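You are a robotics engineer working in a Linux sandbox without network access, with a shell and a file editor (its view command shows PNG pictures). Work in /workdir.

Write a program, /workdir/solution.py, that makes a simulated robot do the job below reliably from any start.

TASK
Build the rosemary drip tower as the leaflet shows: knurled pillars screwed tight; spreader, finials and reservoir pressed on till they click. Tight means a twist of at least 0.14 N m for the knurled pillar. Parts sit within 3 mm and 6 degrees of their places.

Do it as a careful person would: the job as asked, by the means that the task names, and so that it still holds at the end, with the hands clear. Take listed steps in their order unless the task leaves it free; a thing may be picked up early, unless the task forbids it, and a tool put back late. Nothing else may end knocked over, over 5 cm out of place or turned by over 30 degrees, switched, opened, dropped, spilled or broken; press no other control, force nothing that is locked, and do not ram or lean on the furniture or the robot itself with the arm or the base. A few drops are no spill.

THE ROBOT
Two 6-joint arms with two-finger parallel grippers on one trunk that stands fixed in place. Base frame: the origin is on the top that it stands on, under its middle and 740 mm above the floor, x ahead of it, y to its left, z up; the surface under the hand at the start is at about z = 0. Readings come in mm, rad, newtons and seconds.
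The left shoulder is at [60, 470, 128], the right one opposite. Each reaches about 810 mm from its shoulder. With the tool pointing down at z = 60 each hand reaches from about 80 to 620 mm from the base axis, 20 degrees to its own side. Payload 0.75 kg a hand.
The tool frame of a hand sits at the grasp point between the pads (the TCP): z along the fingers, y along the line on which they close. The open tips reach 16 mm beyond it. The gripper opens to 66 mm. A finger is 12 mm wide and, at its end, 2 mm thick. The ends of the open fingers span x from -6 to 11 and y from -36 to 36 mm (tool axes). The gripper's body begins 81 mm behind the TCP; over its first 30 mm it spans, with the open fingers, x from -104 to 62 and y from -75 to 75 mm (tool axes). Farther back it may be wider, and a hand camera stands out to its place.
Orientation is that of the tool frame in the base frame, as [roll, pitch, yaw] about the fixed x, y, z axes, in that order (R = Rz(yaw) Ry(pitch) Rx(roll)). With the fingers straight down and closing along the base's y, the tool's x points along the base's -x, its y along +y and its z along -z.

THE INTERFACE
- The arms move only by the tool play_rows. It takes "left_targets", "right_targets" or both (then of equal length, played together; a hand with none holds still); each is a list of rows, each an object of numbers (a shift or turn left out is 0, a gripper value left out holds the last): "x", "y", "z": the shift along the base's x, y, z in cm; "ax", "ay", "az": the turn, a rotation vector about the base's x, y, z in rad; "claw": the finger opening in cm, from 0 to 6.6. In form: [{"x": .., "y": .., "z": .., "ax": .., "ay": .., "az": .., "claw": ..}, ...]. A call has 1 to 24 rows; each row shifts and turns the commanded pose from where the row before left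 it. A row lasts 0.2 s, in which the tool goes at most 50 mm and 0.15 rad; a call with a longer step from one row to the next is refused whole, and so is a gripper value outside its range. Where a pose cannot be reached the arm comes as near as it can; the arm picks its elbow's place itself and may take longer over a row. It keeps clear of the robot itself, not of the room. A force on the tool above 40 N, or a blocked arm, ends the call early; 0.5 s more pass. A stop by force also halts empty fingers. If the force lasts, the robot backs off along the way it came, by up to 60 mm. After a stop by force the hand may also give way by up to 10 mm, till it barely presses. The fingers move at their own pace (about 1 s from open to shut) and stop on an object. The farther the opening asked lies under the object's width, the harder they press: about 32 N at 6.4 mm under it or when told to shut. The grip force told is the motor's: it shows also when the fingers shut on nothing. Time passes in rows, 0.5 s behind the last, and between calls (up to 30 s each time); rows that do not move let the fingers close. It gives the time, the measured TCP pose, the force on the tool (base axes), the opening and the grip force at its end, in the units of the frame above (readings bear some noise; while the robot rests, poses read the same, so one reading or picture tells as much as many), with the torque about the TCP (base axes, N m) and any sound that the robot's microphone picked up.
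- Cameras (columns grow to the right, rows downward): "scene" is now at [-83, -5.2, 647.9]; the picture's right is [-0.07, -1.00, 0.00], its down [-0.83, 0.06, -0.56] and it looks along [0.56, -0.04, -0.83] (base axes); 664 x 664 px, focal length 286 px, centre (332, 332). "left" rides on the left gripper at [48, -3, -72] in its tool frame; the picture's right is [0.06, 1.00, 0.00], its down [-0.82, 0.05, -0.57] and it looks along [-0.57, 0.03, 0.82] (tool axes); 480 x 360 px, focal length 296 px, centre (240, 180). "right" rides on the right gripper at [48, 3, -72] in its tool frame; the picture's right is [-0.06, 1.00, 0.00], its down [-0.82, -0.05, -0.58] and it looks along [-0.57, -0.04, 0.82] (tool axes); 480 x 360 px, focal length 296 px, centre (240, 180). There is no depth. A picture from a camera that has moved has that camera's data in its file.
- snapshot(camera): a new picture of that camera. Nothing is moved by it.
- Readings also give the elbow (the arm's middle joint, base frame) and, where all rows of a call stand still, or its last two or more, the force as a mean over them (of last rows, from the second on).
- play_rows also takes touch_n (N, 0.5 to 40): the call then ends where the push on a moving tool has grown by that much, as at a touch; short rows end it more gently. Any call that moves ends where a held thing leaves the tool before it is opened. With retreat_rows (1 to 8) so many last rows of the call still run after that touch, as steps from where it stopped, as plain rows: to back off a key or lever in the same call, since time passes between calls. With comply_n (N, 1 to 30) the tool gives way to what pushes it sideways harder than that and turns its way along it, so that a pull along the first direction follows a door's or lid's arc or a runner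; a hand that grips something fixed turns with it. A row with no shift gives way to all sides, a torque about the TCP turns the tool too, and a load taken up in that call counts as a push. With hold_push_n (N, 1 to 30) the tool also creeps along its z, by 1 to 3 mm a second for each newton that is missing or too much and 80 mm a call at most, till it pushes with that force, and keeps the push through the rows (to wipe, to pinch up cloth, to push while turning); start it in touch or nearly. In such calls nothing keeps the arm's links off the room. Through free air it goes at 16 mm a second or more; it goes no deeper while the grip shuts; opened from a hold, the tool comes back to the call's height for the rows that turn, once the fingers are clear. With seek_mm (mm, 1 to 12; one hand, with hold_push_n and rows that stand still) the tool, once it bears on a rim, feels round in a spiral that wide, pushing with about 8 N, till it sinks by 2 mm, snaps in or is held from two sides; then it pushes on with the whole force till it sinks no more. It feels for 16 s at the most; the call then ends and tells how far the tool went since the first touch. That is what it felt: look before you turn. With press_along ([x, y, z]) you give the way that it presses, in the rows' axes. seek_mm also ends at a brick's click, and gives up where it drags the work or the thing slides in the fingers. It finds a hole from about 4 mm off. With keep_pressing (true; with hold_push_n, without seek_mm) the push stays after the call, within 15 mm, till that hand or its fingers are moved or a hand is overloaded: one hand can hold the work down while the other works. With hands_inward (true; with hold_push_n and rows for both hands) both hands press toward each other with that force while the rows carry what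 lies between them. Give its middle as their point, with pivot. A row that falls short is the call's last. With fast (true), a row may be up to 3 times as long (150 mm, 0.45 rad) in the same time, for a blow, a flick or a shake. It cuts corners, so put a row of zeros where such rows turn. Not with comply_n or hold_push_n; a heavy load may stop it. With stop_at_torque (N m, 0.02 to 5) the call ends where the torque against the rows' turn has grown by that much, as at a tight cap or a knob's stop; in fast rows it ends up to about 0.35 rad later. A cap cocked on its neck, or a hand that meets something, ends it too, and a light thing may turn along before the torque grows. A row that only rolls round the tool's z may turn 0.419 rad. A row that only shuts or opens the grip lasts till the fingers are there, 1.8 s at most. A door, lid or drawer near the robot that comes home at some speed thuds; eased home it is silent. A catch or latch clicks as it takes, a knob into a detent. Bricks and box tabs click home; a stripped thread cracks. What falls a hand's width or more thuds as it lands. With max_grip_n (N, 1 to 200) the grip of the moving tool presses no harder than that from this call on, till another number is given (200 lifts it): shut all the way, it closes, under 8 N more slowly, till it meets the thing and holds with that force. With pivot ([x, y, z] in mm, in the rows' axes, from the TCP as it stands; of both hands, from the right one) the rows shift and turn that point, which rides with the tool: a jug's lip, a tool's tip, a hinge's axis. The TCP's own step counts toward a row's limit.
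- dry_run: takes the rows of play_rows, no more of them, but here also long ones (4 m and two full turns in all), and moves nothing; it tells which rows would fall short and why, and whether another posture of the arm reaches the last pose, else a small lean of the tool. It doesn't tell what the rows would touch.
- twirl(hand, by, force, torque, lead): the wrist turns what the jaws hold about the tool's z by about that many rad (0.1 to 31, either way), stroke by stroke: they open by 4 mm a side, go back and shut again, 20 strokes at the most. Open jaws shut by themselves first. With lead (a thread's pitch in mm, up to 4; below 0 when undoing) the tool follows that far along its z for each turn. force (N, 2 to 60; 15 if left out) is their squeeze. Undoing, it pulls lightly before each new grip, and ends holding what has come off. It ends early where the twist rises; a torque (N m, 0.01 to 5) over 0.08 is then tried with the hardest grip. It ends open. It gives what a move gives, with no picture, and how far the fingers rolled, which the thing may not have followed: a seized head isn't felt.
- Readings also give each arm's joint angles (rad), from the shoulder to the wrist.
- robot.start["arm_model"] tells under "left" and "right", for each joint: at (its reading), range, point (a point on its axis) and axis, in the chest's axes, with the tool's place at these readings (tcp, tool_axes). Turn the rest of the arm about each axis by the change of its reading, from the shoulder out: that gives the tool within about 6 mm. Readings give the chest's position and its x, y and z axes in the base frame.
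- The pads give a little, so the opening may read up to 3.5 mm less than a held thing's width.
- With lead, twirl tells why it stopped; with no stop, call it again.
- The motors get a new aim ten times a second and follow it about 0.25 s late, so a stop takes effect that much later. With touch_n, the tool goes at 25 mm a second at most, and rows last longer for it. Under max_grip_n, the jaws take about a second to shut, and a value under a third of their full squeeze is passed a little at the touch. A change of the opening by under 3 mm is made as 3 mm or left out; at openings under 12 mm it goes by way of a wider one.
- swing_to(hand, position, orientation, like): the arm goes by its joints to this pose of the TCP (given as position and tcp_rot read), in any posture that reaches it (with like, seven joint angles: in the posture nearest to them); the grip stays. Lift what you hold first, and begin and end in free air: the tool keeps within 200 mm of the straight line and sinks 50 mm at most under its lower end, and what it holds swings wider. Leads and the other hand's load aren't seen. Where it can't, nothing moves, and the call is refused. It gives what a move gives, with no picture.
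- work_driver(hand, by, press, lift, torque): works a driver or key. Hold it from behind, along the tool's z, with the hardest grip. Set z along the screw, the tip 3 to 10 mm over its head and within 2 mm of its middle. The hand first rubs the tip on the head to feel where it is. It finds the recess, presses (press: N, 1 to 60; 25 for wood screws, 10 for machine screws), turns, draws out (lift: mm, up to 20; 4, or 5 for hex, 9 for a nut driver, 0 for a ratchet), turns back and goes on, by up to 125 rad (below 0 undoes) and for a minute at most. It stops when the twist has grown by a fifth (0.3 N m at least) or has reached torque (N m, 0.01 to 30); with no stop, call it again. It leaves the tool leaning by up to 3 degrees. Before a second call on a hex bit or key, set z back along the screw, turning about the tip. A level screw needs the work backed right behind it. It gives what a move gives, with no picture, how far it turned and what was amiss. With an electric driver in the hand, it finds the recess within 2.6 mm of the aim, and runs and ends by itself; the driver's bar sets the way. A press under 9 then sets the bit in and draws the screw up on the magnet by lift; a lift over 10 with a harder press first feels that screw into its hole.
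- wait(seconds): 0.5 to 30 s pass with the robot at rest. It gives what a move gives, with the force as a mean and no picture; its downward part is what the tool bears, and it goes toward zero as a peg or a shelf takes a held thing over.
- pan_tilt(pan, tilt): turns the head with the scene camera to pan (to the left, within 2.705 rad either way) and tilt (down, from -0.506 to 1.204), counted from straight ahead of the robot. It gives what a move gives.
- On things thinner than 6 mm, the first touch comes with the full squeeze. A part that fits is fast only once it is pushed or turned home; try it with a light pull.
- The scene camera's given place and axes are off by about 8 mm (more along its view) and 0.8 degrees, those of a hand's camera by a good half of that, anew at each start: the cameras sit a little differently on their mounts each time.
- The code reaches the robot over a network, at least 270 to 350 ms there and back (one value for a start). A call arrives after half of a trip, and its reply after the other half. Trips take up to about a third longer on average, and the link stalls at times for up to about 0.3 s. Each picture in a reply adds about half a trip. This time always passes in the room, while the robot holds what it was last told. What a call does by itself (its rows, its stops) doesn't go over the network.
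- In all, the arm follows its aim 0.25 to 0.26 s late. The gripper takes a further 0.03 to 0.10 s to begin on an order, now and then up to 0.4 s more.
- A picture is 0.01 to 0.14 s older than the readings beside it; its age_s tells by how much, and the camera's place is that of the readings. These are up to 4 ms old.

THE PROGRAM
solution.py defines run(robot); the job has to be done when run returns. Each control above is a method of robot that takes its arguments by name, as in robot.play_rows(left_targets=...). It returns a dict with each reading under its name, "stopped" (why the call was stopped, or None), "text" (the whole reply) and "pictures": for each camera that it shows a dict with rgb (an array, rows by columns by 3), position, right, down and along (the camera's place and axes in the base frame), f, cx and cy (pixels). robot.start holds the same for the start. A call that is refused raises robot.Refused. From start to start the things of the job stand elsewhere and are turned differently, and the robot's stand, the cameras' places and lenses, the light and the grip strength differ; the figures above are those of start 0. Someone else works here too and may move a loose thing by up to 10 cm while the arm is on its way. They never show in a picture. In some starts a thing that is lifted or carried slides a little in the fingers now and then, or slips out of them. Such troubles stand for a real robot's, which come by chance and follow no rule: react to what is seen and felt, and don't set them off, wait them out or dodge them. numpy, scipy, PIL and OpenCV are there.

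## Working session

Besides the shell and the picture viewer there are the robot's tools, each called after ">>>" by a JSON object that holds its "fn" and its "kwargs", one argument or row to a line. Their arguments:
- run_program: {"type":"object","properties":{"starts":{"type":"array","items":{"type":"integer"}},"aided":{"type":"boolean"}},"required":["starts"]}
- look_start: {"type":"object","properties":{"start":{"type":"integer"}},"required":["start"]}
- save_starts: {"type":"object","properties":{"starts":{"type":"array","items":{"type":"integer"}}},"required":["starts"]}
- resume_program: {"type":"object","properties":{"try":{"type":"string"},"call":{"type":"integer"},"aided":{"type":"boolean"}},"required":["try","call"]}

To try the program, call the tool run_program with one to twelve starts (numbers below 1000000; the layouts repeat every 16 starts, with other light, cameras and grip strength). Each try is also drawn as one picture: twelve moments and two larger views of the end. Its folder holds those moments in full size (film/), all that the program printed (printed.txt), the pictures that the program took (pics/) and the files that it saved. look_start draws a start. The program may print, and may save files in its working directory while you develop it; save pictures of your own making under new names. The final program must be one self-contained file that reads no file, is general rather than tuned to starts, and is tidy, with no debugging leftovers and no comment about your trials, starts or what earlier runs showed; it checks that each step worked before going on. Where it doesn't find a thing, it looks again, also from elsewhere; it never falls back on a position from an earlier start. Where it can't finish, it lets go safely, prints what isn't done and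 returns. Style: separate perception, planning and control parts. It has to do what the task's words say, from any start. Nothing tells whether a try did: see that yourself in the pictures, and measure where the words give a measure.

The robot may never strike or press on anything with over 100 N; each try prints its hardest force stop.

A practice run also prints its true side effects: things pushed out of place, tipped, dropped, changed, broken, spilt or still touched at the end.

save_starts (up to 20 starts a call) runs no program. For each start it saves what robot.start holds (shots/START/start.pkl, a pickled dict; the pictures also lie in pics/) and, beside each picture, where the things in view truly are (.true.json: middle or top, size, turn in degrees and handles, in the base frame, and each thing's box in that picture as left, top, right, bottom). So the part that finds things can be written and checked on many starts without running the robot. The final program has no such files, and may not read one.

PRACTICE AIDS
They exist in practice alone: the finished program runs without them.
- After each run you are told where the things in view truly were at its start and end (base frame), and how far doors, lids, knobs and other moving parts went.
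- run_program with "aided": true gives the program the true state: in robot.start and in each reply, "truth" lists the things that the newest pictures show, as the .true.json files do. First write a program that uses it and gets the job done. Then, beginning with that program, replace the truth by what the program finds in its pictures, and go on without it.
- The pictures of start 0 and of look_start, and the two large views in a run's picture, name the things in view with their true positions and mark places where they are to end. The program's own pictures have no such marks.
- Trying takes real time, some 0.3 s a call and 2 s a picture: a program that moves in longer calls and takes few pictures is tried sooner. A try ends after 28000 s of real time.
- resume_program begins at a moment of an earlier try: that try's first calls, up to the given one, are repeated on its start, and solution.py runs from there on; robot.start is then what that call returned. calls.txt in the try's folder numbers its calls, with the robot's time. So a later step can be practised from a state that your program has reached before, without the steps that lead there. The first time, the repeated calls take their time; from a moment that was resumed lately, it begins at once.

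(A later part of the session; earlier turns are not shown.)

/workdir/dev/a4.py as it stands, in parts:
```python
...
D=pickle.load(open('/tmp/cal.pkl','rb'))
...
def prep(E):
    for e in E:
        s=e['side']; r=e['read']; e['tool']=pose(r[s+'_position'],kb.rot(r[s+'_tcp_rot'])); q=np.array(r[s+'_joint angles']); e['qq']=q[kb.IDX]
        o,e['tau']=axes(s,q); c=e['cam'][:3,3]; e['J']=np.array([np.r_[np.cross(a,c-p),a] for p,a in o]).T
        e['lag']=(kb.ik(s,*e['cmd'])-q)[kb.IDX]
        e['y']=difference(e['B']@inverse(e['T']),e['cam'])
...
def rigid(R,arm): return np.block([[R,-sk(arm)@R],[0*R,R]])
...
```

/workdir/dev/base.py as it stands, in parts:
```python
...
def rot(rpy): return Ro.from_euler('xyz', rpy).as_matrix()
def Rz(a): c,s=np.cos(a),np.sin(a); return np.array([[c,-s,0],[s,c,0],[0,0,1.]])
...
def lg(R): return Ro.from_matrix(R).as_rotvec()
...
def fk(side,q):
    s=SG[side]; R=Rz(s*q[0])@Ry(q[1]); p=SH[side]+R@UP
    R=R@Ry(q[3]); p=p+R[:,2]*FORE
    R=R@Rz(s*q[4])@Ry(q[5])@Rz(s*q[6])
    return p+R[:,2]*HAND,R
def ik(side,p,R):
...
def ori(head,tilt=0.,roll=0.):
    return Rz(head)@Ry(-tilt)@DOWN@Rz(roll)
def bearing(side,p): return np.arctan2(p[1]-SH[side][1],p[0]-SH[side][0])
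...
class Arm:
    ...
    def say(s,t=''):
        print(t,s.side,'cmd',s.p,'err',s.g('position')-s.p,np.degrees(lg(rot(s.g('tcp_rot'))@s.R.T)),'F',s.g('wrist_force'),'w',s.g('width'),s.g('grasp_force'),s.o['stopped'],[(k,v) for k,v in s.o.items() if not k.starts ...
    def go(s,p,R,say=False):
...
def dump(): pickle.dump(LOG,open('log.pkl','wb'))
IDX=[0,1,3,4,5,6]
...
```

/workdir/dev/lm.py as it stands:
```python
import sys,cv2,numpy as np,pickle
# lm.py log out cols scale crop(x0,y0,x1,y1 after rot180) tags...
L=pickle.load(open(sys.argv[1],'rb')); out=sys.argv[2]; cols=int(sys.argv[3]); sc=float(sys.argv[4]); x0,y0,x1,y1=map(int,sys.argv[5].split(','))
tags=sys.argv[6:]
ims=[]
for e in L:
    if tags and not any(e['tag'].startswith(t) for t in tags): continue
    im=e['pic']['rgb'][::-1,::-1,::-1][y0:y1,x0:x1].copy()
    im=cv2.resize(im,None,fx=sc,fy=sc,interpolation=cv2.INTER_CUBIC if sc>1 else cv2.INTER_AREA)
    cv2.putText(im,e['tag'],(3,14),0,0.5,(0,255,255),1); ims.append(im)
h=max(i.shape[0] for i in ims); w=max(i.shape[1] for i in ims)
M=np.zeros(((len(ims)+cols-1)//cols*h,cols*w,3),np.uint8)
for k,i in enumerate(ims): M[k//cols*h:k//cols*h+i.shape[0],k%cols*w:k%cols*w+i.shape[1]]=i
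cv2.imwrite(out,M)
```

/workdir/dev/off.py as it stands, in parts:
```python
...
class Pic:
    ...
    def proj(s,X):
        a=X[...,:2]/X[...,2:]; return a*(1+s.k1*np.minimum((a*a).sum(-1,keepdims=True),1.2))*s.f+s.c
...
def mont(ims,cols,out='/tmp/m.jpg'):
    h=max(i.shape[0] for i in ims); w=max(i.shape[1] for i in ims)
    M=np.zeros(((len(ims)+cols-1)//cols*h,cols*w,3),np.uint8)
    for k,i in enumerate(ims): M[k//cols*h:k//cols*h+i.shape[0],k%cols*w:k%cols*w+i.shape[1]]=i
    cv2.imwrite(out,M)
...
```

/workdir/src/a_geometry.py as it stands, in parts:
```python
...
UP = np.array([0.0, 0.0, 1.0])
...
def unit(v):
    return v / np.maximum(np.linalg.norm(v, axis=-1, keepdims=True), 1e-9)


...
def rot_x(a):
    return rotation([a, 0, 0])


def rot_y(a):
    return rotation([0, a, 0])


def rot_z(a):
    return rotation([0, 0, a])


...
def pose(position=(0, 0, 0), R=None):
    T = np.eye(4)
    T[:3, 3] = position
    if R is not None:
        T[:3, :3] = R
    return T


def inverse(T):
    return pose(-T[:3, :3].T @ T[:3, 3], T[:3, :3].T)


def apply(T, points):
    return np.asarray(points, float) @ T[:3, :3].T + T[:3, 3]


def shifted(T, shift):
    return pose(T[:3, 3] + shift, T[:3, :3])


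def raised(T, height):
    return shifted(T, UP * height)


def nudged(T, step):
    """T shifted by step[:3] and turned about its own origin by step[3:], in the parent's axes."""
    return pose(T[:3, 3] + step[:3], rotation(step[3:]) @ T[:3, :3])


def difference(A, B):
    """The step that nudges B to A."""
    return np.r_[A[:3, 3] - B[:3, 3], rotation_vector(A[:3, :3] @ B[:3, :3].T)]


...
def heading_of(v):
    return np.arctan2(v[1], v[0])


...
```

View /tmp/m.jpg

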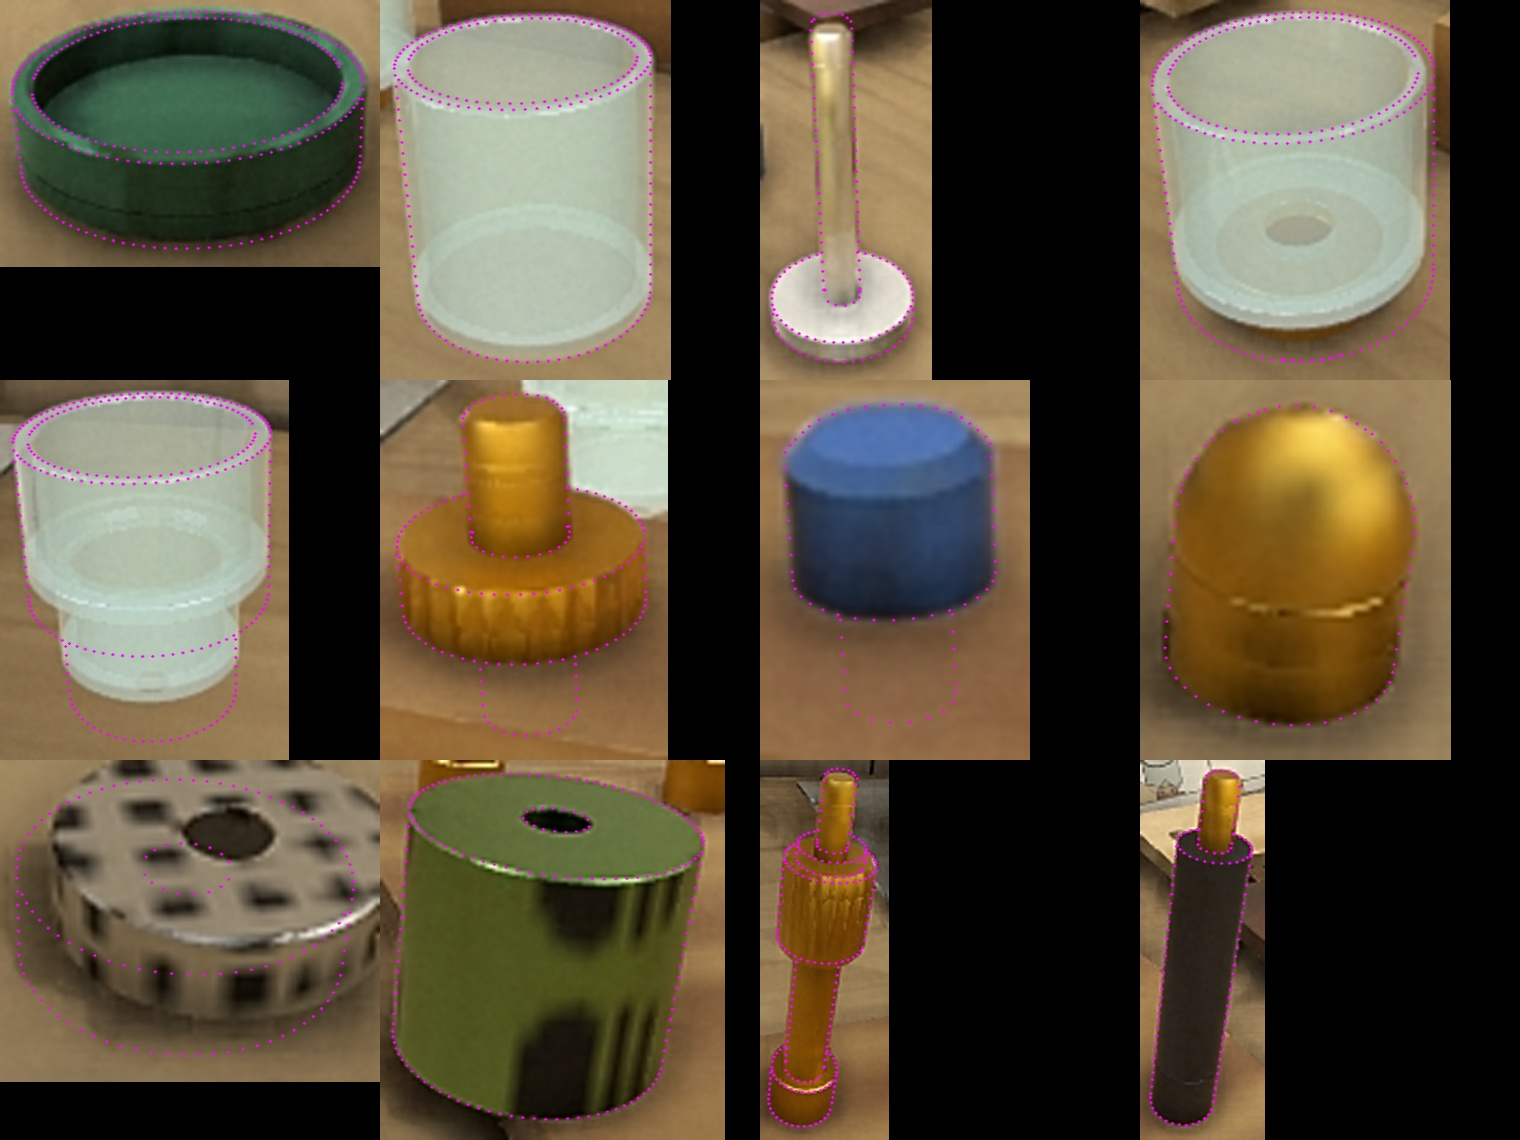

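```bash
cd /workdir; cat > dev/a7.py <<'EOF'
from a4 import *
for run,side in (('004_start0','right'),('004_start10','left')):
    E=[e for e in D[run] if e['side']==side and e['tag'][0]=='s']; prep(E)
    b=kb.bearing(side,E[0]['B'][:3,3])
    Y=np.array([rot_z(-b)@(rigid(np.eye(3),e['B'][:3,3]+[0,0,20]-e['cam'][:3,3])@e['y'])[:3] for e in E]); Y-=np.median(Y,0)
    for i in range(3): print('rad tan z'.split()[i],' '.join('%4.1f'%v for v in Y[:,i]))
EOF
python3 dev/a7.py
cat > dev/e3.py <<'EOF'
BAND=np.array([2.5,12,0,9,5,4,2.5])/1000
def run(robot):
    A=Arm(robot,'right'); L=Arm(robot,'left'); s='right'
    L.go([300,470,280],ori(0))
    rng=np.random.default_rng(0)
    P=np.array([237,-60,200.]); b=bearing(s,P); O=ori(b,0.2)
    A.go(P,O,True)
    A.o=robot.swing_to(hand=s,position=list(P+[0,0,30]),orientation=list(Ro.from_matrix(O).as_euler('xyz'))); A.p=P+[0,0,30]; A.say('swing')
    def qnow(): return ik(s,A.g('position'),rot(A.g('tcp_rot')))
    def play(qs):
        rows=[]
        for q in qs:
            p,R=fk(s,q); d=p-A.p; w=lg(R@A.R.T); A.p=p; A.R=R
            rows.append(dict(x=d[0]/10,y=d[1]/10,z=d[2]/10,ax=w[0],ay=w[1],az=w[2]))
        A.rows(rows)
    def err(p): return Rz(-b)@(A.g('position')-p)
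    for name,amps in (('d1',[1.2,-1.2,1,-1,.8,-.8,0]),('d2',[2,-1.8,1.6,-1.4,1.2,-1.1,1,-.9,.8,-.6,0]),('d3',[1.3,1.3,-1.1,-1.1,.9,.9,-.7,-.7,0]),('none',[])):
        E=[];Q=[]
        for k in range(10):
            p=P+rng.uniform(-5,5,3); q=ik(s,p,O); play([q]+[q+a*BAND for a in amps]); E.append(err(p)); Q.append((qnow()-q)[IDX]*1000)
        print(name,'mean',np.mean(E,0),'std',np.std(E,0),'joint',np.mean(Q,0),np.std(Q,0),A.o['clock'])
        if name=='d2': off=-np.insert(np.mean(Q,0),2,0)/1000
    for hold in (0,1):
      for g in (0.7,1.0):
        E=[]
        for k in range(7):
            p=P+rng.uniform(-5,5,3); q=ik(s,p,O); e=[]; I=np.zeros(7)
            for it in range(3):
                d=q-qnow()
                if it: I+=0.5*d
                c=q+off+I+g*BAND*np.clip(d/0.001,-1,1)
                play([c] if hold else [c,c,c,q+off]); e.append(err(p))
            E.append(e)
        print('inv',hold,g,np.sqrt((np.array(E)**2).mean(0)).ravel())
    for t in (1,5,20): A.o=robot.wait(seconds=t); A.say('wait')
EOF
cat dev/base.py dev/e3.py > solution.py
```

```text
rad  0.0  0.2  0.1 -0.0  0.1 -0.1  0.2  0.2  0.1  0.0 -0.0 -0.1 -0.1 -0.3 -0.4 -0.2 -0.3 -0.0  0.0 -0.1  0.1  0.1 -0.0 -0.0  0.2  0.1  0.1 -0.0  0.0  0.1 -0.0
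tan  0.1  0.0 -0.1  0.1  0.2  0.2  0.2 -0.1  0.1 -0.0  0.2  0.1 -0.2  0.1  0.2  0.1  0.1  0.1 -0.1 -0.1 -0.2 -0.1 -0.0 -0.3 -0.3 -0.3 -0.2 -0.2 -0.1  0.1  0.1
z -0.2 -0.1 -0.3 -0.1 -0.0 -0.1 -0.4 -0.3 -0.1  0.0 -0.1 -0.0  0.2  0.2  0.1 -0.2  0.1  0.1  0.2 -0.2  0.0  0.2  0.3  0.2  0.2  0.2  0.0 -0.1  0.3 -0.5  0.3
rad -0.2 -0.1 -0.2 -0.4 -0.4 -0.5 -0.2 -0.1 -0.1 -0.0  0.3  0.2  0.1  0.2  0.3  0.3  0.1  0.2  0.2  0.2  0.0 -0.0  0.1 -0.2  0.0 -0.1  0.2 -0.0 -0.0  0.3  0.2
tan  0.1  0.1 -0.0  0.0  0.0 -0.0  0.1  0.2 -0.1  0.2  0.2  0.2  0.2  0.3  0.4  0.3  0.4  0.3  0.2 -0.2 -0.1 -0.5 -0.1 -0.3 -0.6 -0.7 -0.5 -0.2 -0.2 -0.2 -0.1
z -0.0  0.1  0.1  0.1  0.0  0.1  0.1 -0.0  0.1  0.1  0.1 -0.1  0.2 -0.0 -0.1 -0.0  0.0 -0.0 -0.2 -0.1  0.0  0.0 -0.1 -0.1  0.1  0.1 -0.2 -0.1 -0.1 -0.1  0.3
```

>>> {"fn": "run_program", "kwargs": {
  "starts": [0],
  "aided": true
}}

```text
start 0: the program ran to its end; ended at 255 s after 130 calls; force stops 0; side effects: none; picture: runs/005_start0/film.png
truly, at the start (base frame, mm): tower base middle [237.0, -35.0, 17.0], turned 91.0 degrees; drip saucer middle [69.0, -165.0, 7.0], turned -32.0 degrees; beaker middle [308.0, -307.0, 26.0], turned -44.0 degrees; plain pillar middle [436.0, 146.0, 58.0], turned -92.0 degrees; plain pillar middle [361.0, 148.0, 58.0], turned -92.0 degrees; dark shelf middle [391.0, -1.0, 16.0], turned -97.0 degrees; pale shelf middle [466.0, -10.0, 16.0], turned -97.0 degrees; herb chamber middle [565.0, -304.0, 31.0], turned -163.0 degrees; stem filter middle [272.0, -185.0, 35.0], turned -138.0 degrees; rosemary basket middle [340.0, 311.0, 27.0], turned 73.0 degrees; drip nozzle middle [451.0, -316.0, 46.0], turned -90.0 degrees; sealing ring middle [255.0, 148.0, 10.0], turned 1.0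 degrees; reservoir lid middle [217.0, -426.0, 8.0], turned -27.0 degrees; vent stopper middle [451.0, -376.0, 41.0], turned -90.0 degrees; knurled pillar middle [440.0, 286.0, 63.0], turned -92.0 degrees; finial middle [102.0, 93.0, 11.0], turned 145.0 degrees
truly, at the end (base frame, mm): tower base middle [237.0, -35.0, 17.0], turned 91.0 degrees; drip saucer middle [69.0, -165.0, 7.0], turned -32.0 degrees; beaker middle [308.0, -307.0, 26.0], turned -44.0 degrees; plain pillar middle [436.0, 146.0, 58.0], turned -92.0 degrees; plain pillar middle [361.0, 148.0, 58.0], turned -92.0 degrees; dark shelf middle [391.0, -1.0, 16.0], turned -97.0 degrees; pale shelf middle [466.0, -10.0, 16.0], turned -97.0 degrees; stem filter middle [272.0, -185.0, 35.0], turned -138.0 degrees; rosemary basket middle [340.0, 311.0, 27.0], turned 73.0 degrees; sealing ring middle [255.0, 148.0, 10.0], turned 1.0 degrees; reservoir lid middle [217.0, -426.0, 8.0], turned -27.0 degrees; knurled pillar middle [440.0, 286.0, 63.0], turned -92.0 degrees; finial middle [102.0, 93.0, 11.0], turned 145.0 degrees; knurled pillar middle [438.0, 216.0, 63.0], turned -92.0 degrees; finial middle [108.0, 337.0, 11.0], turned 16.0 degrees; spreader disc middle [176.0, 286.0, 5.0], turned -127.0 degrees
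 right cmd [237. -60. 200.] err [ 1.4  1.9 -4.3] [-0.2   0.98  0.01] F [3.7 9.1 3.4] w 66.0 0.1 None []
swing right cmd [237. -60. 230.] err [ -0.1  -0.8 -12.8] [-1.49  0.74  0.04] F [-1.1 -3.4 -5.2] w 66.0 0.1 None []
d1 mean [-0.85  0.02 -8.92] std [0.59 0.73 1.6 ] joint [ 0.3  14.15  7.67 -0.56  0.68 -1.55] [1.95 3.73 3.86 1.36 2.72 2.57] 32.7
d2 mean [ -1.46  -0.1  -10.52] std [0.72 0.86 1.36] joint [-0.1  16.21  9.59 -0.29  2.11  0.04] [2.08 2.71 4.71 1.11 4.55 2.99] 66.1
d3 mean [ -0.21  -0.15 -10.11] std [0.79 0.74 1.89] joint [ 0.27 17.75  6.49 -1.36  0.07  1.76] [1.48 1.48 4.86 1.57 2.87 3.1 ] 95.2
none mean [ -1.75  -0.44 -11.1 ] std [1.5  0.95 3.59] joint [-1.01 14.68 13.62  0.03 -1.21 -1.52] [2.47 7.71 8.62 1.63 4.63 2.3 ] 106.2
inv 0 0.7 [0.67 0.83 1.87 0.68 0.56 0.58 0.88 0.74 0.98]
inv 0 1.0 [0.86 1.37 1.26 0.46 0.77 1.02 0.52 0.77 0.45]
inv 1 0.7 [1.   1.05 1.49 0.56 0.65 1.48 0.52 0.47 0.76]
inv 1 1.0 [0.61 0.6  1.26 0.62 0.76 1.11 0.57 0.85 1.18]
wait right cmd [236.18 -54.28 205.55] err [-1.38 -2.12 -6.55] [-1.23  0.49 -0.25] F [ -3.3 -10.   -3.5] w 66.0 0.1 None []
wait right cmd [236.18 -54.28 205.55] err [-1.18 -1.72 -6.35] [-1.1   0.49 -0.23] F [-3.1 -7.4 -1.6] w 66.0 0.0 None []
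wait right cmd [236.18 -54.28 205.55] err [-0.98 -0.52 -6.65] [-1.    0.45 -0.23] F [-1.1 -2.1  0.7] w 66.0 0.0 None []
```

```bash
cd /workdir
cat > dev/a8.py <<'EOF'
from off import *
import base as kb
from scipy.optimize import least_squares
V=[]; cams={}
def add(key,P,r,side):
    p=Pic(P); tool=pose(r[side+'_position'],kb.rot(r[side+'_tcp_rot'])); M=inverse(tool)@p.T
    cams.setdefault(key,len(cams)); V.append((p,cams[key],side,r[side+'_width'],M))
for run,s in (('004_start0',0),('004_start10',10)):
    for e in pickle.load(open(f'runs/{run}/log.pkl','rb')):
        if e['tag'].startswith('fing') and e['tag'] not in('fing0','fing8'): add((s,e['side']),e['pic'],e['read'],e['side'])
for s in range(16):
    d=pickle.load(open(f'shots/{s}/start.pkl','rb'))
    for side in ('left','right'): add((s,side),d['pictures'][side],d,side)
NOM={}
for side in ('left','right'):
    Ms=np.array([v[4] for v in V if v[2]==side]); M=Ms.mean(0); u,_,w=np.linalg.svd(M[:3,:3]); NOM[side]=pose(M[:3,3],u@w); print(side,M[:3,3],Ms[:,:3,3].std(0),np.array2string(M[:3,:3],precision=4))
def corners(g,w,sg):
    x0,x1,y0,t0,zt,xb,yb,xf,yf=g
    C=np.array([[xb,yb,-14],[x0,y0,zt],[x1,y0,zt],[x1,t0,zt],[xf,yf,-4]]); C[:,1]=sg*(C[:,1]+w/2); return C
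def pts(g,m,v):
    T=inverse(nudged(NOM[v[2]],m)); U=[];N=[]
    for sg in (-1,1):
        C=v[0].proj(apply(T,corners(g,v[3],sg)))
        for a,b,n in zip(C,C[1:],(20,10,2,16)):
            s=np.linspace(.12,.88,n) if n>2 else np.array([.4,.6]); U.append(a+np.outer(s,b-a)); t=unit(b-a); N.append(np.tile([t[1],-t[0]],(n,1))*sg)
    return np.vstack(U),np.vstack(N)
g=np.array([-6,6,0,2,16,-17,0,13,8.]); M=np.zeros((len(cams),6))
def meas(v,u,n,R):
    pic=v[0]; k=np.arange(-R-.5,R+.51,.5); p=(u[:,None]+k[None,:,None]*n[:,None]).astype('f4'); val=cv2.remap(pic.img,p[...,0],p[...,1],cv2.INTER_CUBIC).mean(2)*110
    gr=SGN*(val[:,2:]-val[:,:-2]); dark=np.minimum(np.roll(val,3,1),np.roll(val,-3,1))[:,1:-1]<55; j=np.clip((gr*dark).argmax(1),1,gr.shape[1]-2); i=np.arange(len(u))
    a,b,c=gr[i,j-1],gr[i,j],gr[i,j+1]; return k[1:-1][j]+np.clip(.25*(a-c)/np.minimum(a-2*b+c,-1e-6),-.5,.5),(b>10)*1.
u,n=pts(g,M[0],V[0]); SGN=1 if (n[25]@(V[0][0].c-u[25]))>0 else -1
for it,R in enumerate((30,30,20,12,8,5,3,2,2)):
    nn=9+M.size; H=np.zeros((nn,nn)); b=np.zeros(nn); rs=[]
    for v in V:
        m=M[v[1]]; u,n=pts(g,m,v); d,w=meas(v,u,n,R); w=w/(1+(d/(R*.4))**2)/10; rs+=list(d[w>0])
        J=np.array([((pts(g+e[:9],m+e[9:],v)[0]-u)*n).sum(1)/1e-4 for e in np.eye(15)*1e-4]).T; i=np.r_[0:9,9+6*v[1]:15+6*v[1]]
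        H[np.ix_(i,i)]+=J.T@(J*w[:,None])*4; b[i]+=J.T@(w*d)*4
    P=np.r_[np.ones(9)*(1e3 if it<2 else .01),np.tile([1/9]*3+[1/.005**2]*3,len(M))]; x=np.linalg.solve(H+np.diag(P),b-P*np.r_[np.zeros(9),M.ravel()]); g+=x[:9]; M+=x[9:].reshape(-1,6)
print(g,np.median(np.abs(rs))); print(M.mean(0)*[1,1,1,57,57,57],M.std(0)*[1,1,1,57,57,57]); print(list(cams)[:4],M[:4]*[1,1,1,57,57,57])
pickle.dump({k:nudged(NOM[k[1]],M[i]) for k,i in cams.items()},open('/tmp/mount.pkl','wb'))
ims=[]
for v in (V[0],V[8]):
    im=cv2.resize(v[0].rgb[:,:,::-1],None,fx=1.6,fy=1.6); im=(255*(im/255)**.6).astype('u1')
    for p in (pts(g,M[v[1]],v)[0]+.5)*1.6-.5: cv2.circle(im,(int(p[0]*8),int(p[1]*8)),8,(255,0,255),-1,cv2.LINE_AA,3)
    ims.append(im[::-1,::-1])
G=[e for e in pickle.load(open('runs/004_start0/log.pkl','rb')) if e['tag'] in('grip0','grip1')]
ims+=[cv2.resize((255*(e['pic']['rgb'][::-1,::-1,::-1][0:256,120:360]/255)**.6).astype('u1'),None,fx=2.25,fy=2.25) for e in G]
mont(ims,2)
EOF
python3 dev/a8.py
```

```text
left [ 47.39  -2.83 -72.12] [0.35 0.43 0.14] [[ 0.0604 -0.8166 -0.5741]
 [ 0.9982  0.0495  0.0346]
 [ 0.0001 -0.5751  0.8181]]
right [ 47.56   3.25 -71.51] [1.13 0.86 0.13] [[-0.0597 -0.8167 -0.574 ]
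 [ 0.9982 -0.0486 -0.0347]
 [ 0.0005 -0.5751  0.8181]]
[ -1.69   8.24  -0.03   1.61  15.22 -11.92   2.77  12.02  10.33] 0.14283182471990585
[-0.    0.54  0.   -0.02 -0.   -0.02] [3.01 2.8  3.86 0.13 0.08 0.13]
[(0, 'right'), (0, 'left'), (10, 'right'), (10, 'left')] [[ 3.57  0.87 -6.97 -0.31 -0.24 -0.14]
 [-0.03 -2.82  8.13  0.22 -0.25  0.  ]
 [-1.51  2.31  0.66 -0.15  0.16  0.02]
 [-0.58 -1.61  4.04 -0.22  0.08  0.03]]
```

View /tmp/m.jpg

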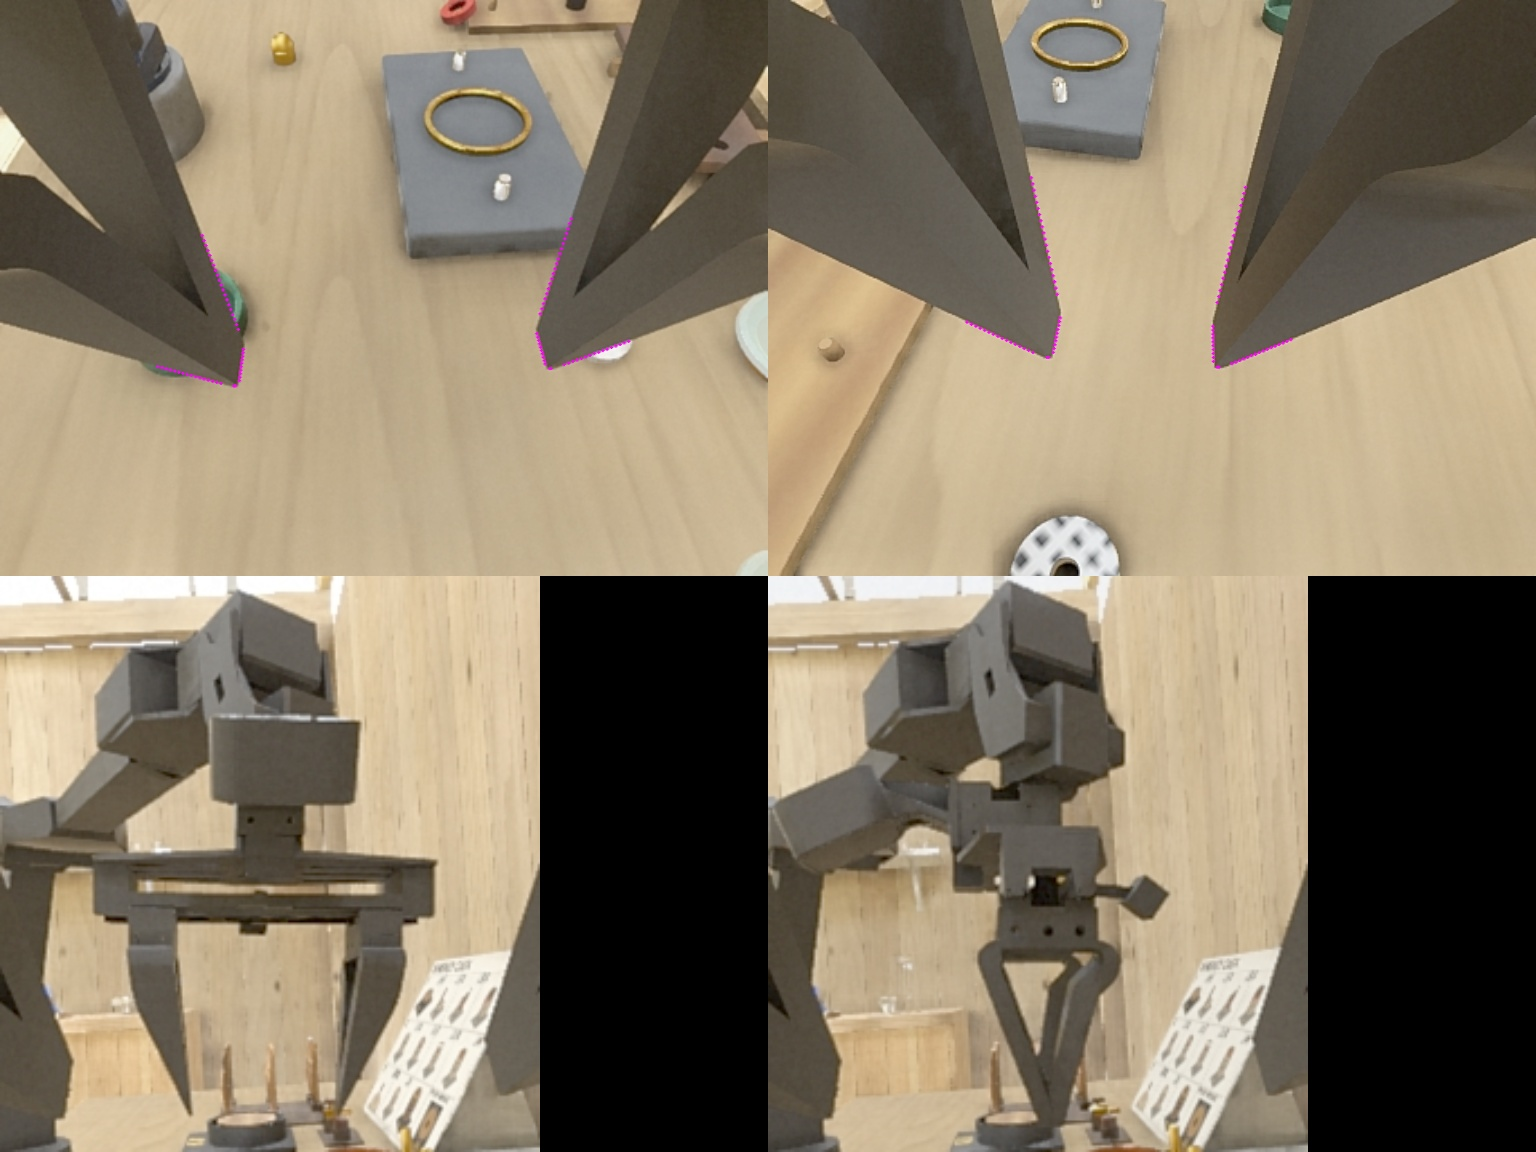

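```bash
cd /workdir
cat > src/c_arm.py <<'EOF'
# ======================================================================================
# The arms' kinematics
# ======================================================================================

SIDES = ("left", "right")
SHOULDER = {"left": np.array([60.0, 470, 128]), "right": np.array([60.0, -470, 128])}
UPPER_ARM, FOREARM, HAND = np.array([59.55, 0, 300]), 300.0, 199.7
JOINT_LOW = np.array([-2.9, -1.6, 0.45, -2.9, 0.2, -2.95])
JOINT_HIGH = np.array([2.9, 1.15, 2.85, 2.9, 2.12, 2.95])
FINGERS_DOWN = np.diag([-1.0, 1, -1])


def link_frames(side, q):
    """The frames after the six joints. The first, fourth and sixth turn about their z, the others about their y."""
    frames = [pose(SHOULDER[side], rot_z(q[0]))]
    for offset, turn in (((0, 0, 0), rot_y(q[1])), (UPPER_ARM, rot_y(q[2])), (UP * FOREARM, rot_z(q[3])),
                         ((0, 0, 0), rot_y(q[4])), (UP * HAND, rot_z(q[5]))):
        frames.append(frames[-1] @ pose(offset, turn))
    return frames


def forward(side, q):
    return link_frames(side, q)[-1]


def jacobian(frames, point):
    """How a point on the hand shifts and turns with each joint."""
    axes = np.array([T[:3, k] for T, k in zip(frames, (2, 1, 1, 2, 1, 2))])
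    return np.c_[np.cross(axes, point - np.array(frames)[:, :3, 3]), axes].T


def gravity_torques(frames):
    """What the arm's own weight puts on each joint, in N m."""
    torques = np.zeros(6)
    for link, weight, middle in ((1, 8, UPPER_ARM * 0.7), (2, 7.5, UP * 180), (4, 1.5, UP * 45), (5, 7.5, (-12, 0, -115))):
        torques[:link + 1] -= weight * jacobian(frames, apply(frames[link], middle))[2, :link + 1] / 1000
    return torques


def joints_for(side, T):
    """The joint angles, elbow up, that bring the tool to T or as near as the arm's length allows."""
    wrist = T[:3, 3] - T[:3, 2] * HAND - SHOULDER[side]
    upper, kink = np.linalg.norm(UPPER_ARM), np.arctan2(UPPER_ARM[0], UPPER_ARM[2])
    bend = np.arccos(np.clip((wrist @ wrist - upper ** 2 - FOREARM ** 2) / (2 * upper * FOREARM), -1, 1))
    waist = heading_of(wrist)
    lean = (np.arctan2(np.hypot(*wrist[:2]), wrist[2]) - kink
            - np.arctan2(FOREARM * np.sin(bend), upper + FOREARM * np.cos(bend)))
    M = (rot_z(waist) @ rot_y(lean + bend + kink)).T @ T[:3, :3]
    return np.array([waist, lean, bend + kink, np.arctan2(M[1, 2], M[0, 2]),
                     np.arccos(np.clip(M[2, 2], -1, 1)), np.arctan2(M[2, 1], -M[2, 0])])


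def within_limits(q, margin=0.0):
    return bool(np.all(q > JOINT_LOW + margin) and np.all(q < JOINT_HIGH - margin))


def bearing(side, point):
    return heading_of(point - SHOULDER[side])


def hand_axes(heading, slant=0.0):
    """Fingers down and the camera looking toward the heading, then the fingers slanted that way."""
    return rot_z(heading) @ rot_y(-slant) @ FINGERS_DOWN


EOF
cat > dev/a9.py <<'EOF'
from off import *
import base as kb
exec(open('src/c_arm.py').read())
from scipy.optimize import least_squares
D=pickle.load(open('/tmp/cal.pkl','rb')); Mo=pickle.load(open('/tmp/mount.pkl','rb')); out={}
for side in SIDES:
    E=[e for e in D['004_start0'] if e['side']==side and e['q']>.7 and e['tag'][0]=='c']; M=shifted(Mo[0,side],[-.6,0,.8])
    Q=[joints_for(side,pose(e['read'][side+'_position'],kb.rot(e['read'][side+'_tcp_rot']))) for e in E]
    def f(x): return np.r_[np.concatenate([difference(forward(side,q+x[:6])@nudged(np.eye(4),x[6:])@M@e['T'],e['B'])*[2,2,2,200,200,200] for q,e in zip(Q,E)]),x/([.02]*6+[2]*3+[.03]*3)]
    o=least_squares(f,np.zeros(12),loss='soft_l1'); print('#',side,o.x*([1000]*6+[1]*3+[1000]*3)); out[side]=o.x.round(5).tolist()
print('CAL=',out)
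EOF
python3 dev/a9.py | tee dev/cal0.py
cat > dev/ctl0.py <<'EOF'
import pickle
np.set_printoptions(precision=1,suppress=True,linewidth=170)
BAND=np.array([2.5,12,9,5,4,2.5])/1000
LOG=[]
class A0:
    def __init__(s,robot,side):
        s.r=robot; s.side=side; s.slack=np.zeros(6); s.take(robot.start); x=np.array(CAL[side]); s.dq=x[:6]; s.G=nudged(np.eye(4),x[6:])
    def take(s,o):
        s.o=o; r,p,y=o[s.side+'_tcp_rot']; s.q=joints_for(s.side,pose(o[s.side+'_position'],rot_z(y)@rot_y(p)@rot_x(r)))
        ex=[(k,v) for k,v in o.items() if v is not None and not k.startswith(('left_','right_','chest','head','clock','text','pictures','truth','left joints','right joints','arm_model'))]
        if ex: print('  !',ex)
        return o
    def g(s,k): return np.array(s.o[s.side+'_'+k])
    def tool(s): return forward(s.side,s.q+s.dq)@s.G
    def ik(s,T): return joints_for(s.side,T@inverse(s.G))-s.dq
    def play(s,qs,clip=True,**kw):
        T=forward(s.side,s.q+s.slack); rows=[]
        for q in qs:
            N=forward(s.side,q); d=difference(N,T); T=N; rows.append(dict(zip('x y z ax ay az'.split(),d*[.1,.1,.1,1,1,1])))
        for k in range(0,len(rows),24): s.take(s.r.play_rows(**{s.side+'_targets':rows[k:k+24]},**kw))
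        s.slack=qs[-1]-s.q
        if clip: s.slack=np.clip(s.slack,-BAND,BAND)
    def go(s,T,line=False,step=25,clip=True):
        q=s.ik(T); T0=s.tool(); d=difference(T,T0); n=int(max(np.linalg.norm(d[:3])/step,np.abs(q-s.q).sum()/.13 if not line else np.linalg.norm(d[3:])/.1))+1
        qs=[s.ik(nudged(T0,d*k/n)) if line else s.q+(q-s.q)*k/n for k in range(n+1)]
        s.play([b+BAND*np.clip((b-a)/.002,-1,1) for a,b in zip(qs,qs[1:])],clip)
    def fine(s,T,tol=.4,n=5):
        es=[]
        for k in range(n):
            d=difference(T,s.tool()); es.append(np.hypot(*d[:2]))
            if es[-1]<tol and abs(d[2])<1.5: break
            if es[-1]>2.5 or abs(d[2])>1.5 or np.linalg.norm(d[3:])>.02: s.go(T); continue
            F=link_frames(s.side,s.q); J=jacobian(F,F[-1][:3,3]); dq=np.zeros(6); dq[3:5]=np.linalg.solve(J[:2,3:5],d[:2])
            s.play([s.q+dq+BAND*np.clip(dq/.001,-1,1)])
        print('fine',np.array(es),difference(T,s.tool())[:3])
    def claw(s,w,**kw):
        a=s.q+s.slack; s.take(s.r.play_rows(**{s.side+'_targets':[dict(claw=w/10)]},**kw)); s.slack=a-s.q; print('claw',s.g('width'),s.g('grasp_force'))
    def say(s,t=''): print(t,s.tool()[:3,3],'F',s.g('wrist_force'),'slack',s.slack*1000,'w',s.g('width'))
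    def snap(s,tag,name=None,cam=None):
        o=s.r.snapshot(camera=cam or s.side); LOG.append(dict(tag=tag,side=s.side,pic=o['pictures'][cam or s.side],read=s.o,truth=o['truth']))
        for t in o['truth']:
            if name and t['name'].startswith(name): print('   ',tag,t['name'],t['centre'],t['yaw'],t['tilt'],t['foot_top_z'],t['size'])
def dump(): pickle.dump(LOG,open('log.pkl','wb'))
def at(side,p,slant=0,turn=0,deep=12):
    p=np.array(p,float); return pose(p,hand_axes(bearing(side,p)+turn,slant))@pose([-2.6,0,-deep])
EOF
cat > dev/e4.py <<'EOF'
def run(robot):
    L=A0(robot,'left'); R=A0(robot,'right')
    R.go(at('right',[300,-470,280]))
    G=at('left',[438,216,80]); L.go(raised(G,80)); L.claw(42); L.fine(raised(G,45)); L.go(G,True,8); L.fine(G); L.snap('pre','knurl'); L.claw(0); L.snap('grip','knurl')
    L.go(raised(G,30),True,6); L.go(raised(G,125),True); L.snap('lift','knurl'); L.say()
    S=at('left',[235.8,33,72+33.5]); L.go(raised(S,100)); L.go(raised(S,12),True,15); L.fine(raised(S,10)); L.snap('hover','knurl'); L.say()
    R.go(at('right',[200,-80,120],.6)); R.go(at('right',[215,-15,60],.75))
    L.go(raised(S,3)); L.fine(raised(S,2))
    for z in (-2,-5,-8,-12):
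        L.go(raised(S,z),clip=False); L.say(z)
    R.snap('on','knurl')
    o=L.take(robot.twirl(hand='left',by=6,force=20,torque=0.2,lead=1.5)); L.say(); print(o['clock']); R.snap('tw1',('knurl','tower'))
    dump()
EOF
cat src/a_geometry.py src/c_arm.py dev/cal0.py dev/ctl0.py dev/e4.py > solution.py
```

```text
# left [ 17.19 -13.27  15.92 -49.1  -12.58  -6.61   1.01   0.3    3.15   2.05 -11.63 -16.01]
# right [ 14.87  -5.92   3.32 -13.63 -16.96   7.32   1.48   1.21   3.37  -4.99 -15.72  18.03]
CAL= {'left': [0.01719, -0.01327, 0.01592, -0.0491, -0.01258, -0.00661, 1.01429, 0.29651, 3.14858, 0.00205, -0.01163, -0.01601], 'right': [0.01487, -0.00592, 0.00332, -0.01363, -0.01696, 0.00732, 1.48269, 1.2087, 3.36633, -0.00499, -0.01572, 0.01803]}
```

>>> {"fn": "run_program", "kwargs": {
  "starts": [0],
  "aided": true
}}

```text
start 0: the program ran to its end; ended at 81 s after 43 calls; force stops 0; side effects: none; picture: runs/006_start0/film.png
truly, at the start (base frame, mm): tower base middle [237.0, -35.0, 17.0], turned 91.0 degrees; drip saucer middle [69.0, -165.0, 7.0], turned -32.0 degrees; beaker middle [308.0, -307.0, 26.0], turned -44.0 degrees; plain pillar middle [436.0, 146.0, 58.0], turned -92.0 degrees; plain pillar middle [361.0, 148.0, 58.0], turned -92.0 degrees; dark shelf middle [391.0, -1.0, 16.0], turned -97.0 degrees; pale shelf middle [466.0, -10.0, 16.0], turned -97.0 degrees; herb chamber middle [565.0, -304.0, 31.0], turned -163.0 degrees; stem filter middle [272.0, -185.0, 35.0], turned -138.0 degrees; rosemary basket middle [340.0, 311.0, 27.0], turned 73.0 degrees; drip nozzle middle [451.0, -316.0, 46.0], turned -90.0 degrees; sealing ring middle [255.0, 148.0, 10.0], turned 1.0 degrees; reservoir lid middle [217.0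, -426.0, 8.0], turned -27.0 degrees; vent stopper middle [451.0, -376.0, 41.0], turned -90.0 degrees; knurled pillar middle [440.0, 286.0, 63.0], turned -92.0 degrees; finial middle [102.0, 93.0, 11.0], turned 145.0 degrees
truly, at the end (base frame, mm): tower base middle [237.0, -35.0, 17.0], turned 91.0 degrees; drip saucer middle [69.0, -165.0, 7.0], turned -32.0 degrees; beaker middle [308.0, -307.0, 26.0], turned -44.0 degrees; plain pillar middle [361.0, 148.0, 58.0], turned -92.0 degrees; dark shelf middle [391.0, -1.0, 16.0], turned -97.0 degrees; pale shelf middle [466.0, -10.0, 16.0], turned -97.0 degrees; herb chamber middle [565.0, -304.0, 31.0], turned -163.0 degrees; stem filter middle [272.0, -185.0, 35.0], turned -138.0 degrees; rosemary basket middle [340.0, 311.0, 27.0], turned 73.0 degrees; drip nozzle middle [451.0, -316.0, 46.0], turned -90.0 degrees; sealing ring middle [255.0, 148.0, 10.0], turned 1.0 degrees; reservoir lid middle [217.0, -426.0, 8.0], turned -27.0 degrees; vent stopper middle [451.0, -376.0, 41.0], turned -90.0 degrees; knurled pillar middle [440.0, 286.0, 63.0], turned -92.0 degrees; finial middle [102.0, 93.0, 11.0], turned 145.0 degrees; knurled pillar middle [303.0, 19.0, 23.0], turned -114.0 degrees
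claw 42.2 0.0
fine [1.8 4.3 3.  2.  1.3] [ 0.2 -0.   1.3]
fine [4.3 4.2 0.6 1.6 1.6] [-0.1 -0.7 -0.9]
    pre knurled pillar [440.0, 286.0, 63.0] -92.0 0 [8.0, 118.0] [25.0, 25.0, 110.0]
claw 24.1 32.3
    grip knurled pillar [440.0, 286.0, 63.0] -92.0 0 [8.0, 118.0] [25.0, 25.0, 110.0]
    lift knurled pillar [440.0, 286.0, 63.0] -92.0 0 [8.0, 118.0] [25.0, 25.0, 110.0]
 [441.9 213.9 217.6] F [-12.5   8.   -8.1] slack [-0.4  5.4  3.2 -2.8 -0.2  1.2] w 24.1
fine [1.3 1.  0.7 0.7 0.3] [ 0.2 -0.3 -0.2]
    hover knurled pillar [440.0, 286.0, 63.0] -92.0 0 [8.0, 118.0] [25.0, 25.0, 110.0]
 [236.6  30.8 127.7] F [-2.2  6.1 -7.5] slack [ 0.3 -2.3 -7.6 -1.4  0.7  2.5] w 24.1
fine [10.4 10.8 11.1 10.5  9.9] [-8.9 -4.7  0.3]
  ! [('left hand out of reach, approached as far as the arm can', 'row 1 (row 1: the arm would meet the other arm; short by 10.0 mm and 0.017 rad)')]
-2 [245.9  34.4 118.8] F [13.2 22.7 12. ] slack [-20.1  14.2  16.4 -12.7 -13.6  -3.1] w 24.1
-5 [246.   34.  118.7] F [13.5 23.2 10.4] slack [-20.   16.2  23.  -12.7 -20.1  -3.2] w 24.1
  ! [('left hand out of reach, approached as far as the arm can', 'row 1 (row 1: the arm would meet the other arm; short by 3.0 mm and 0.0 rad)')]
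-8 [246.   33.8 118.5] F [12.  23.4 10.7] slack [-19.9  19.   28.  -12.6 -25.9  -4.6] w 24.1
  ! [('left hand out of reach, approached as far as the arm can', 'row 1 (row 1: the arm would meet the other arm; short by 4.0 mm and 0.0 rad)')]
-12 [246.   33.7 118.5] F [12.1 23.1 10.7] slack [-19.8  21.7  37.3 -12.6 -37.9  -4.6] w 24.1
    on knurled pillar [440.0, 286.0, 63.0] -92.0 0 [8.0, 118.0] [25.0, 25.0, 110.0]
  ! [('stopped', 'the grip shut on nothing'), ('fingers rolled', 0.0), ('strokes', 0)]
 [247.2  31.9 117.4] F [ 1.  -5.1  2.4] slack [-19.8  21.7  37.3 -12.6 -37.9  -4.6] w 0.0
80.4
    tw1 tower base [237.0, -35.0, 17.0] 91.0 0 [0.0, 33.0] [190.0, 110.0, 33.0]
    tw1 knurled pillar [440.0, 286.0, 63.0] -92.0 0 [8.0, 118.0] [25.0, 25.0, 110.0]
```

```bash
cd /workdir; python3 dev/lm.py runs/006_start0/log.pkl /tmp/m.jpg 3 1.0 0,0,480,360
```

```text
(no output)
```

View /tmp/m.jpg

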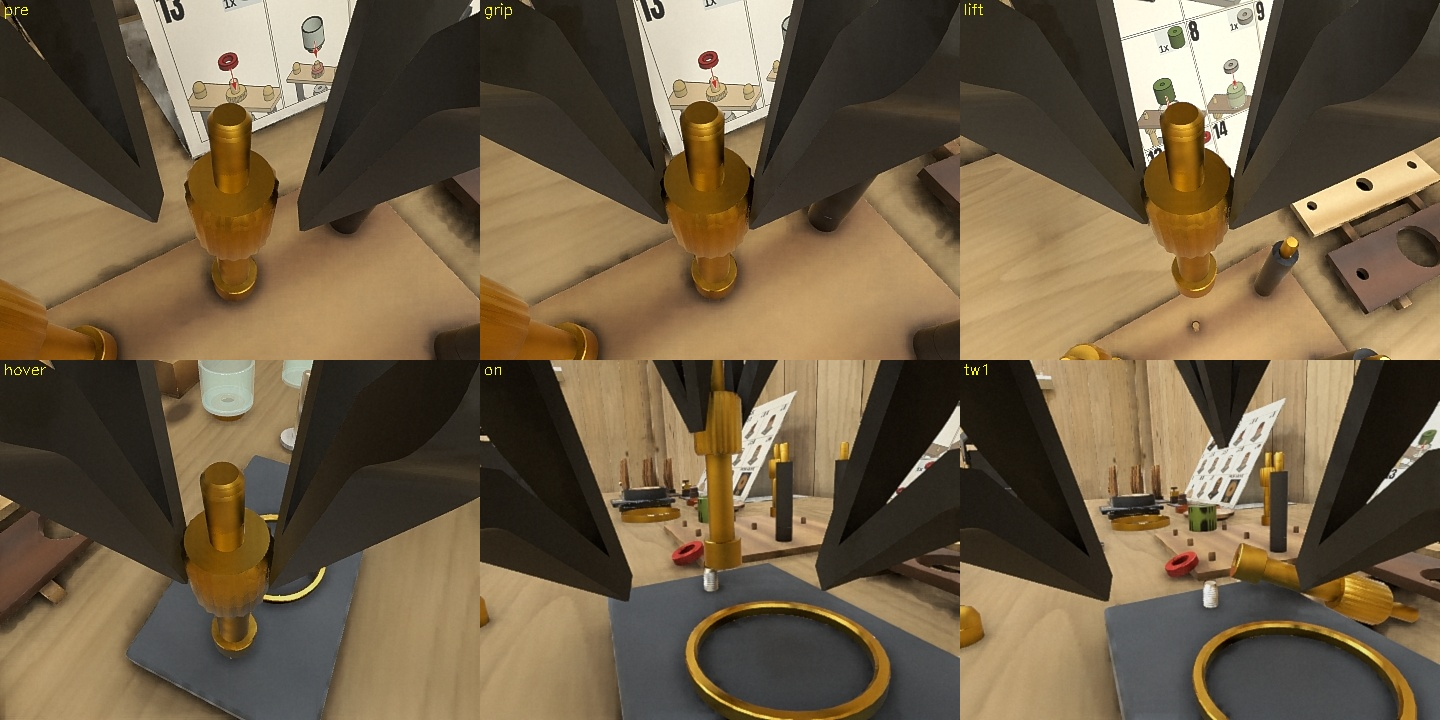

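```bash
cd /workdir; cat > dev/e5.py <<'EOF'
def run(robot):
    A=[A0(robot,'left'),A0(robot,'right')]; rng=np.random.default_rng(0); out=[]
    for P in ([[240,90,120],[330,-400,150]],[[330,400,150],[240,-40,200]]):
        for a,p in zip(A,P): a.take(A[0].o); a.go(at(a.side,[p[0],p[1],200],.15))
        for a,p in zip(A,P): a.take(robot.wait(seconds=.5)); a.go(at(a.side,p,.15))
        A[0].take(A[1].o)
        C=[a.q+a.slack for a in A]; C0=[c.copy() for c in C]; seq=[]
        tri=np.r_[np.arange(0,2.6,.5),np.arange(2,-2.6,-.5),np.arange(-2,2.6,.5)]
        U=[np.array([4,12,10,8,8,5])*t/1000 for t in tri]+[rng.uniform(-2.2,2.2,6)*[4,12,10,8,8,5]/1000 for k in range(35)]
        for u in U:
            kw={}
            for i,a in enumerate(A):
                d=difference(forward(a.side,C0[i]+u),forward(a.side,C[i])); C[i]=C0[i]+u
                kw[a.side+'_targets']=[dict(zip('x y z ax ay az'.split(),d*[.1,.1,.1,1,1,1]))]
            o=robot.play_rows(**kw)
            for a in A: a.take(o)
            seq.append([[C[i],a.q] for i,a in enumerate(A)])
        out.append(seq)
    pickle.dump(np.array(out),open('sys.pkl','wb'))
EOF
cat src/a_geometry.py src/c_arm.py dev/cal0.py dev/ctl0.py dev/e5.py > solution.py
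```

```text
(no output)
```

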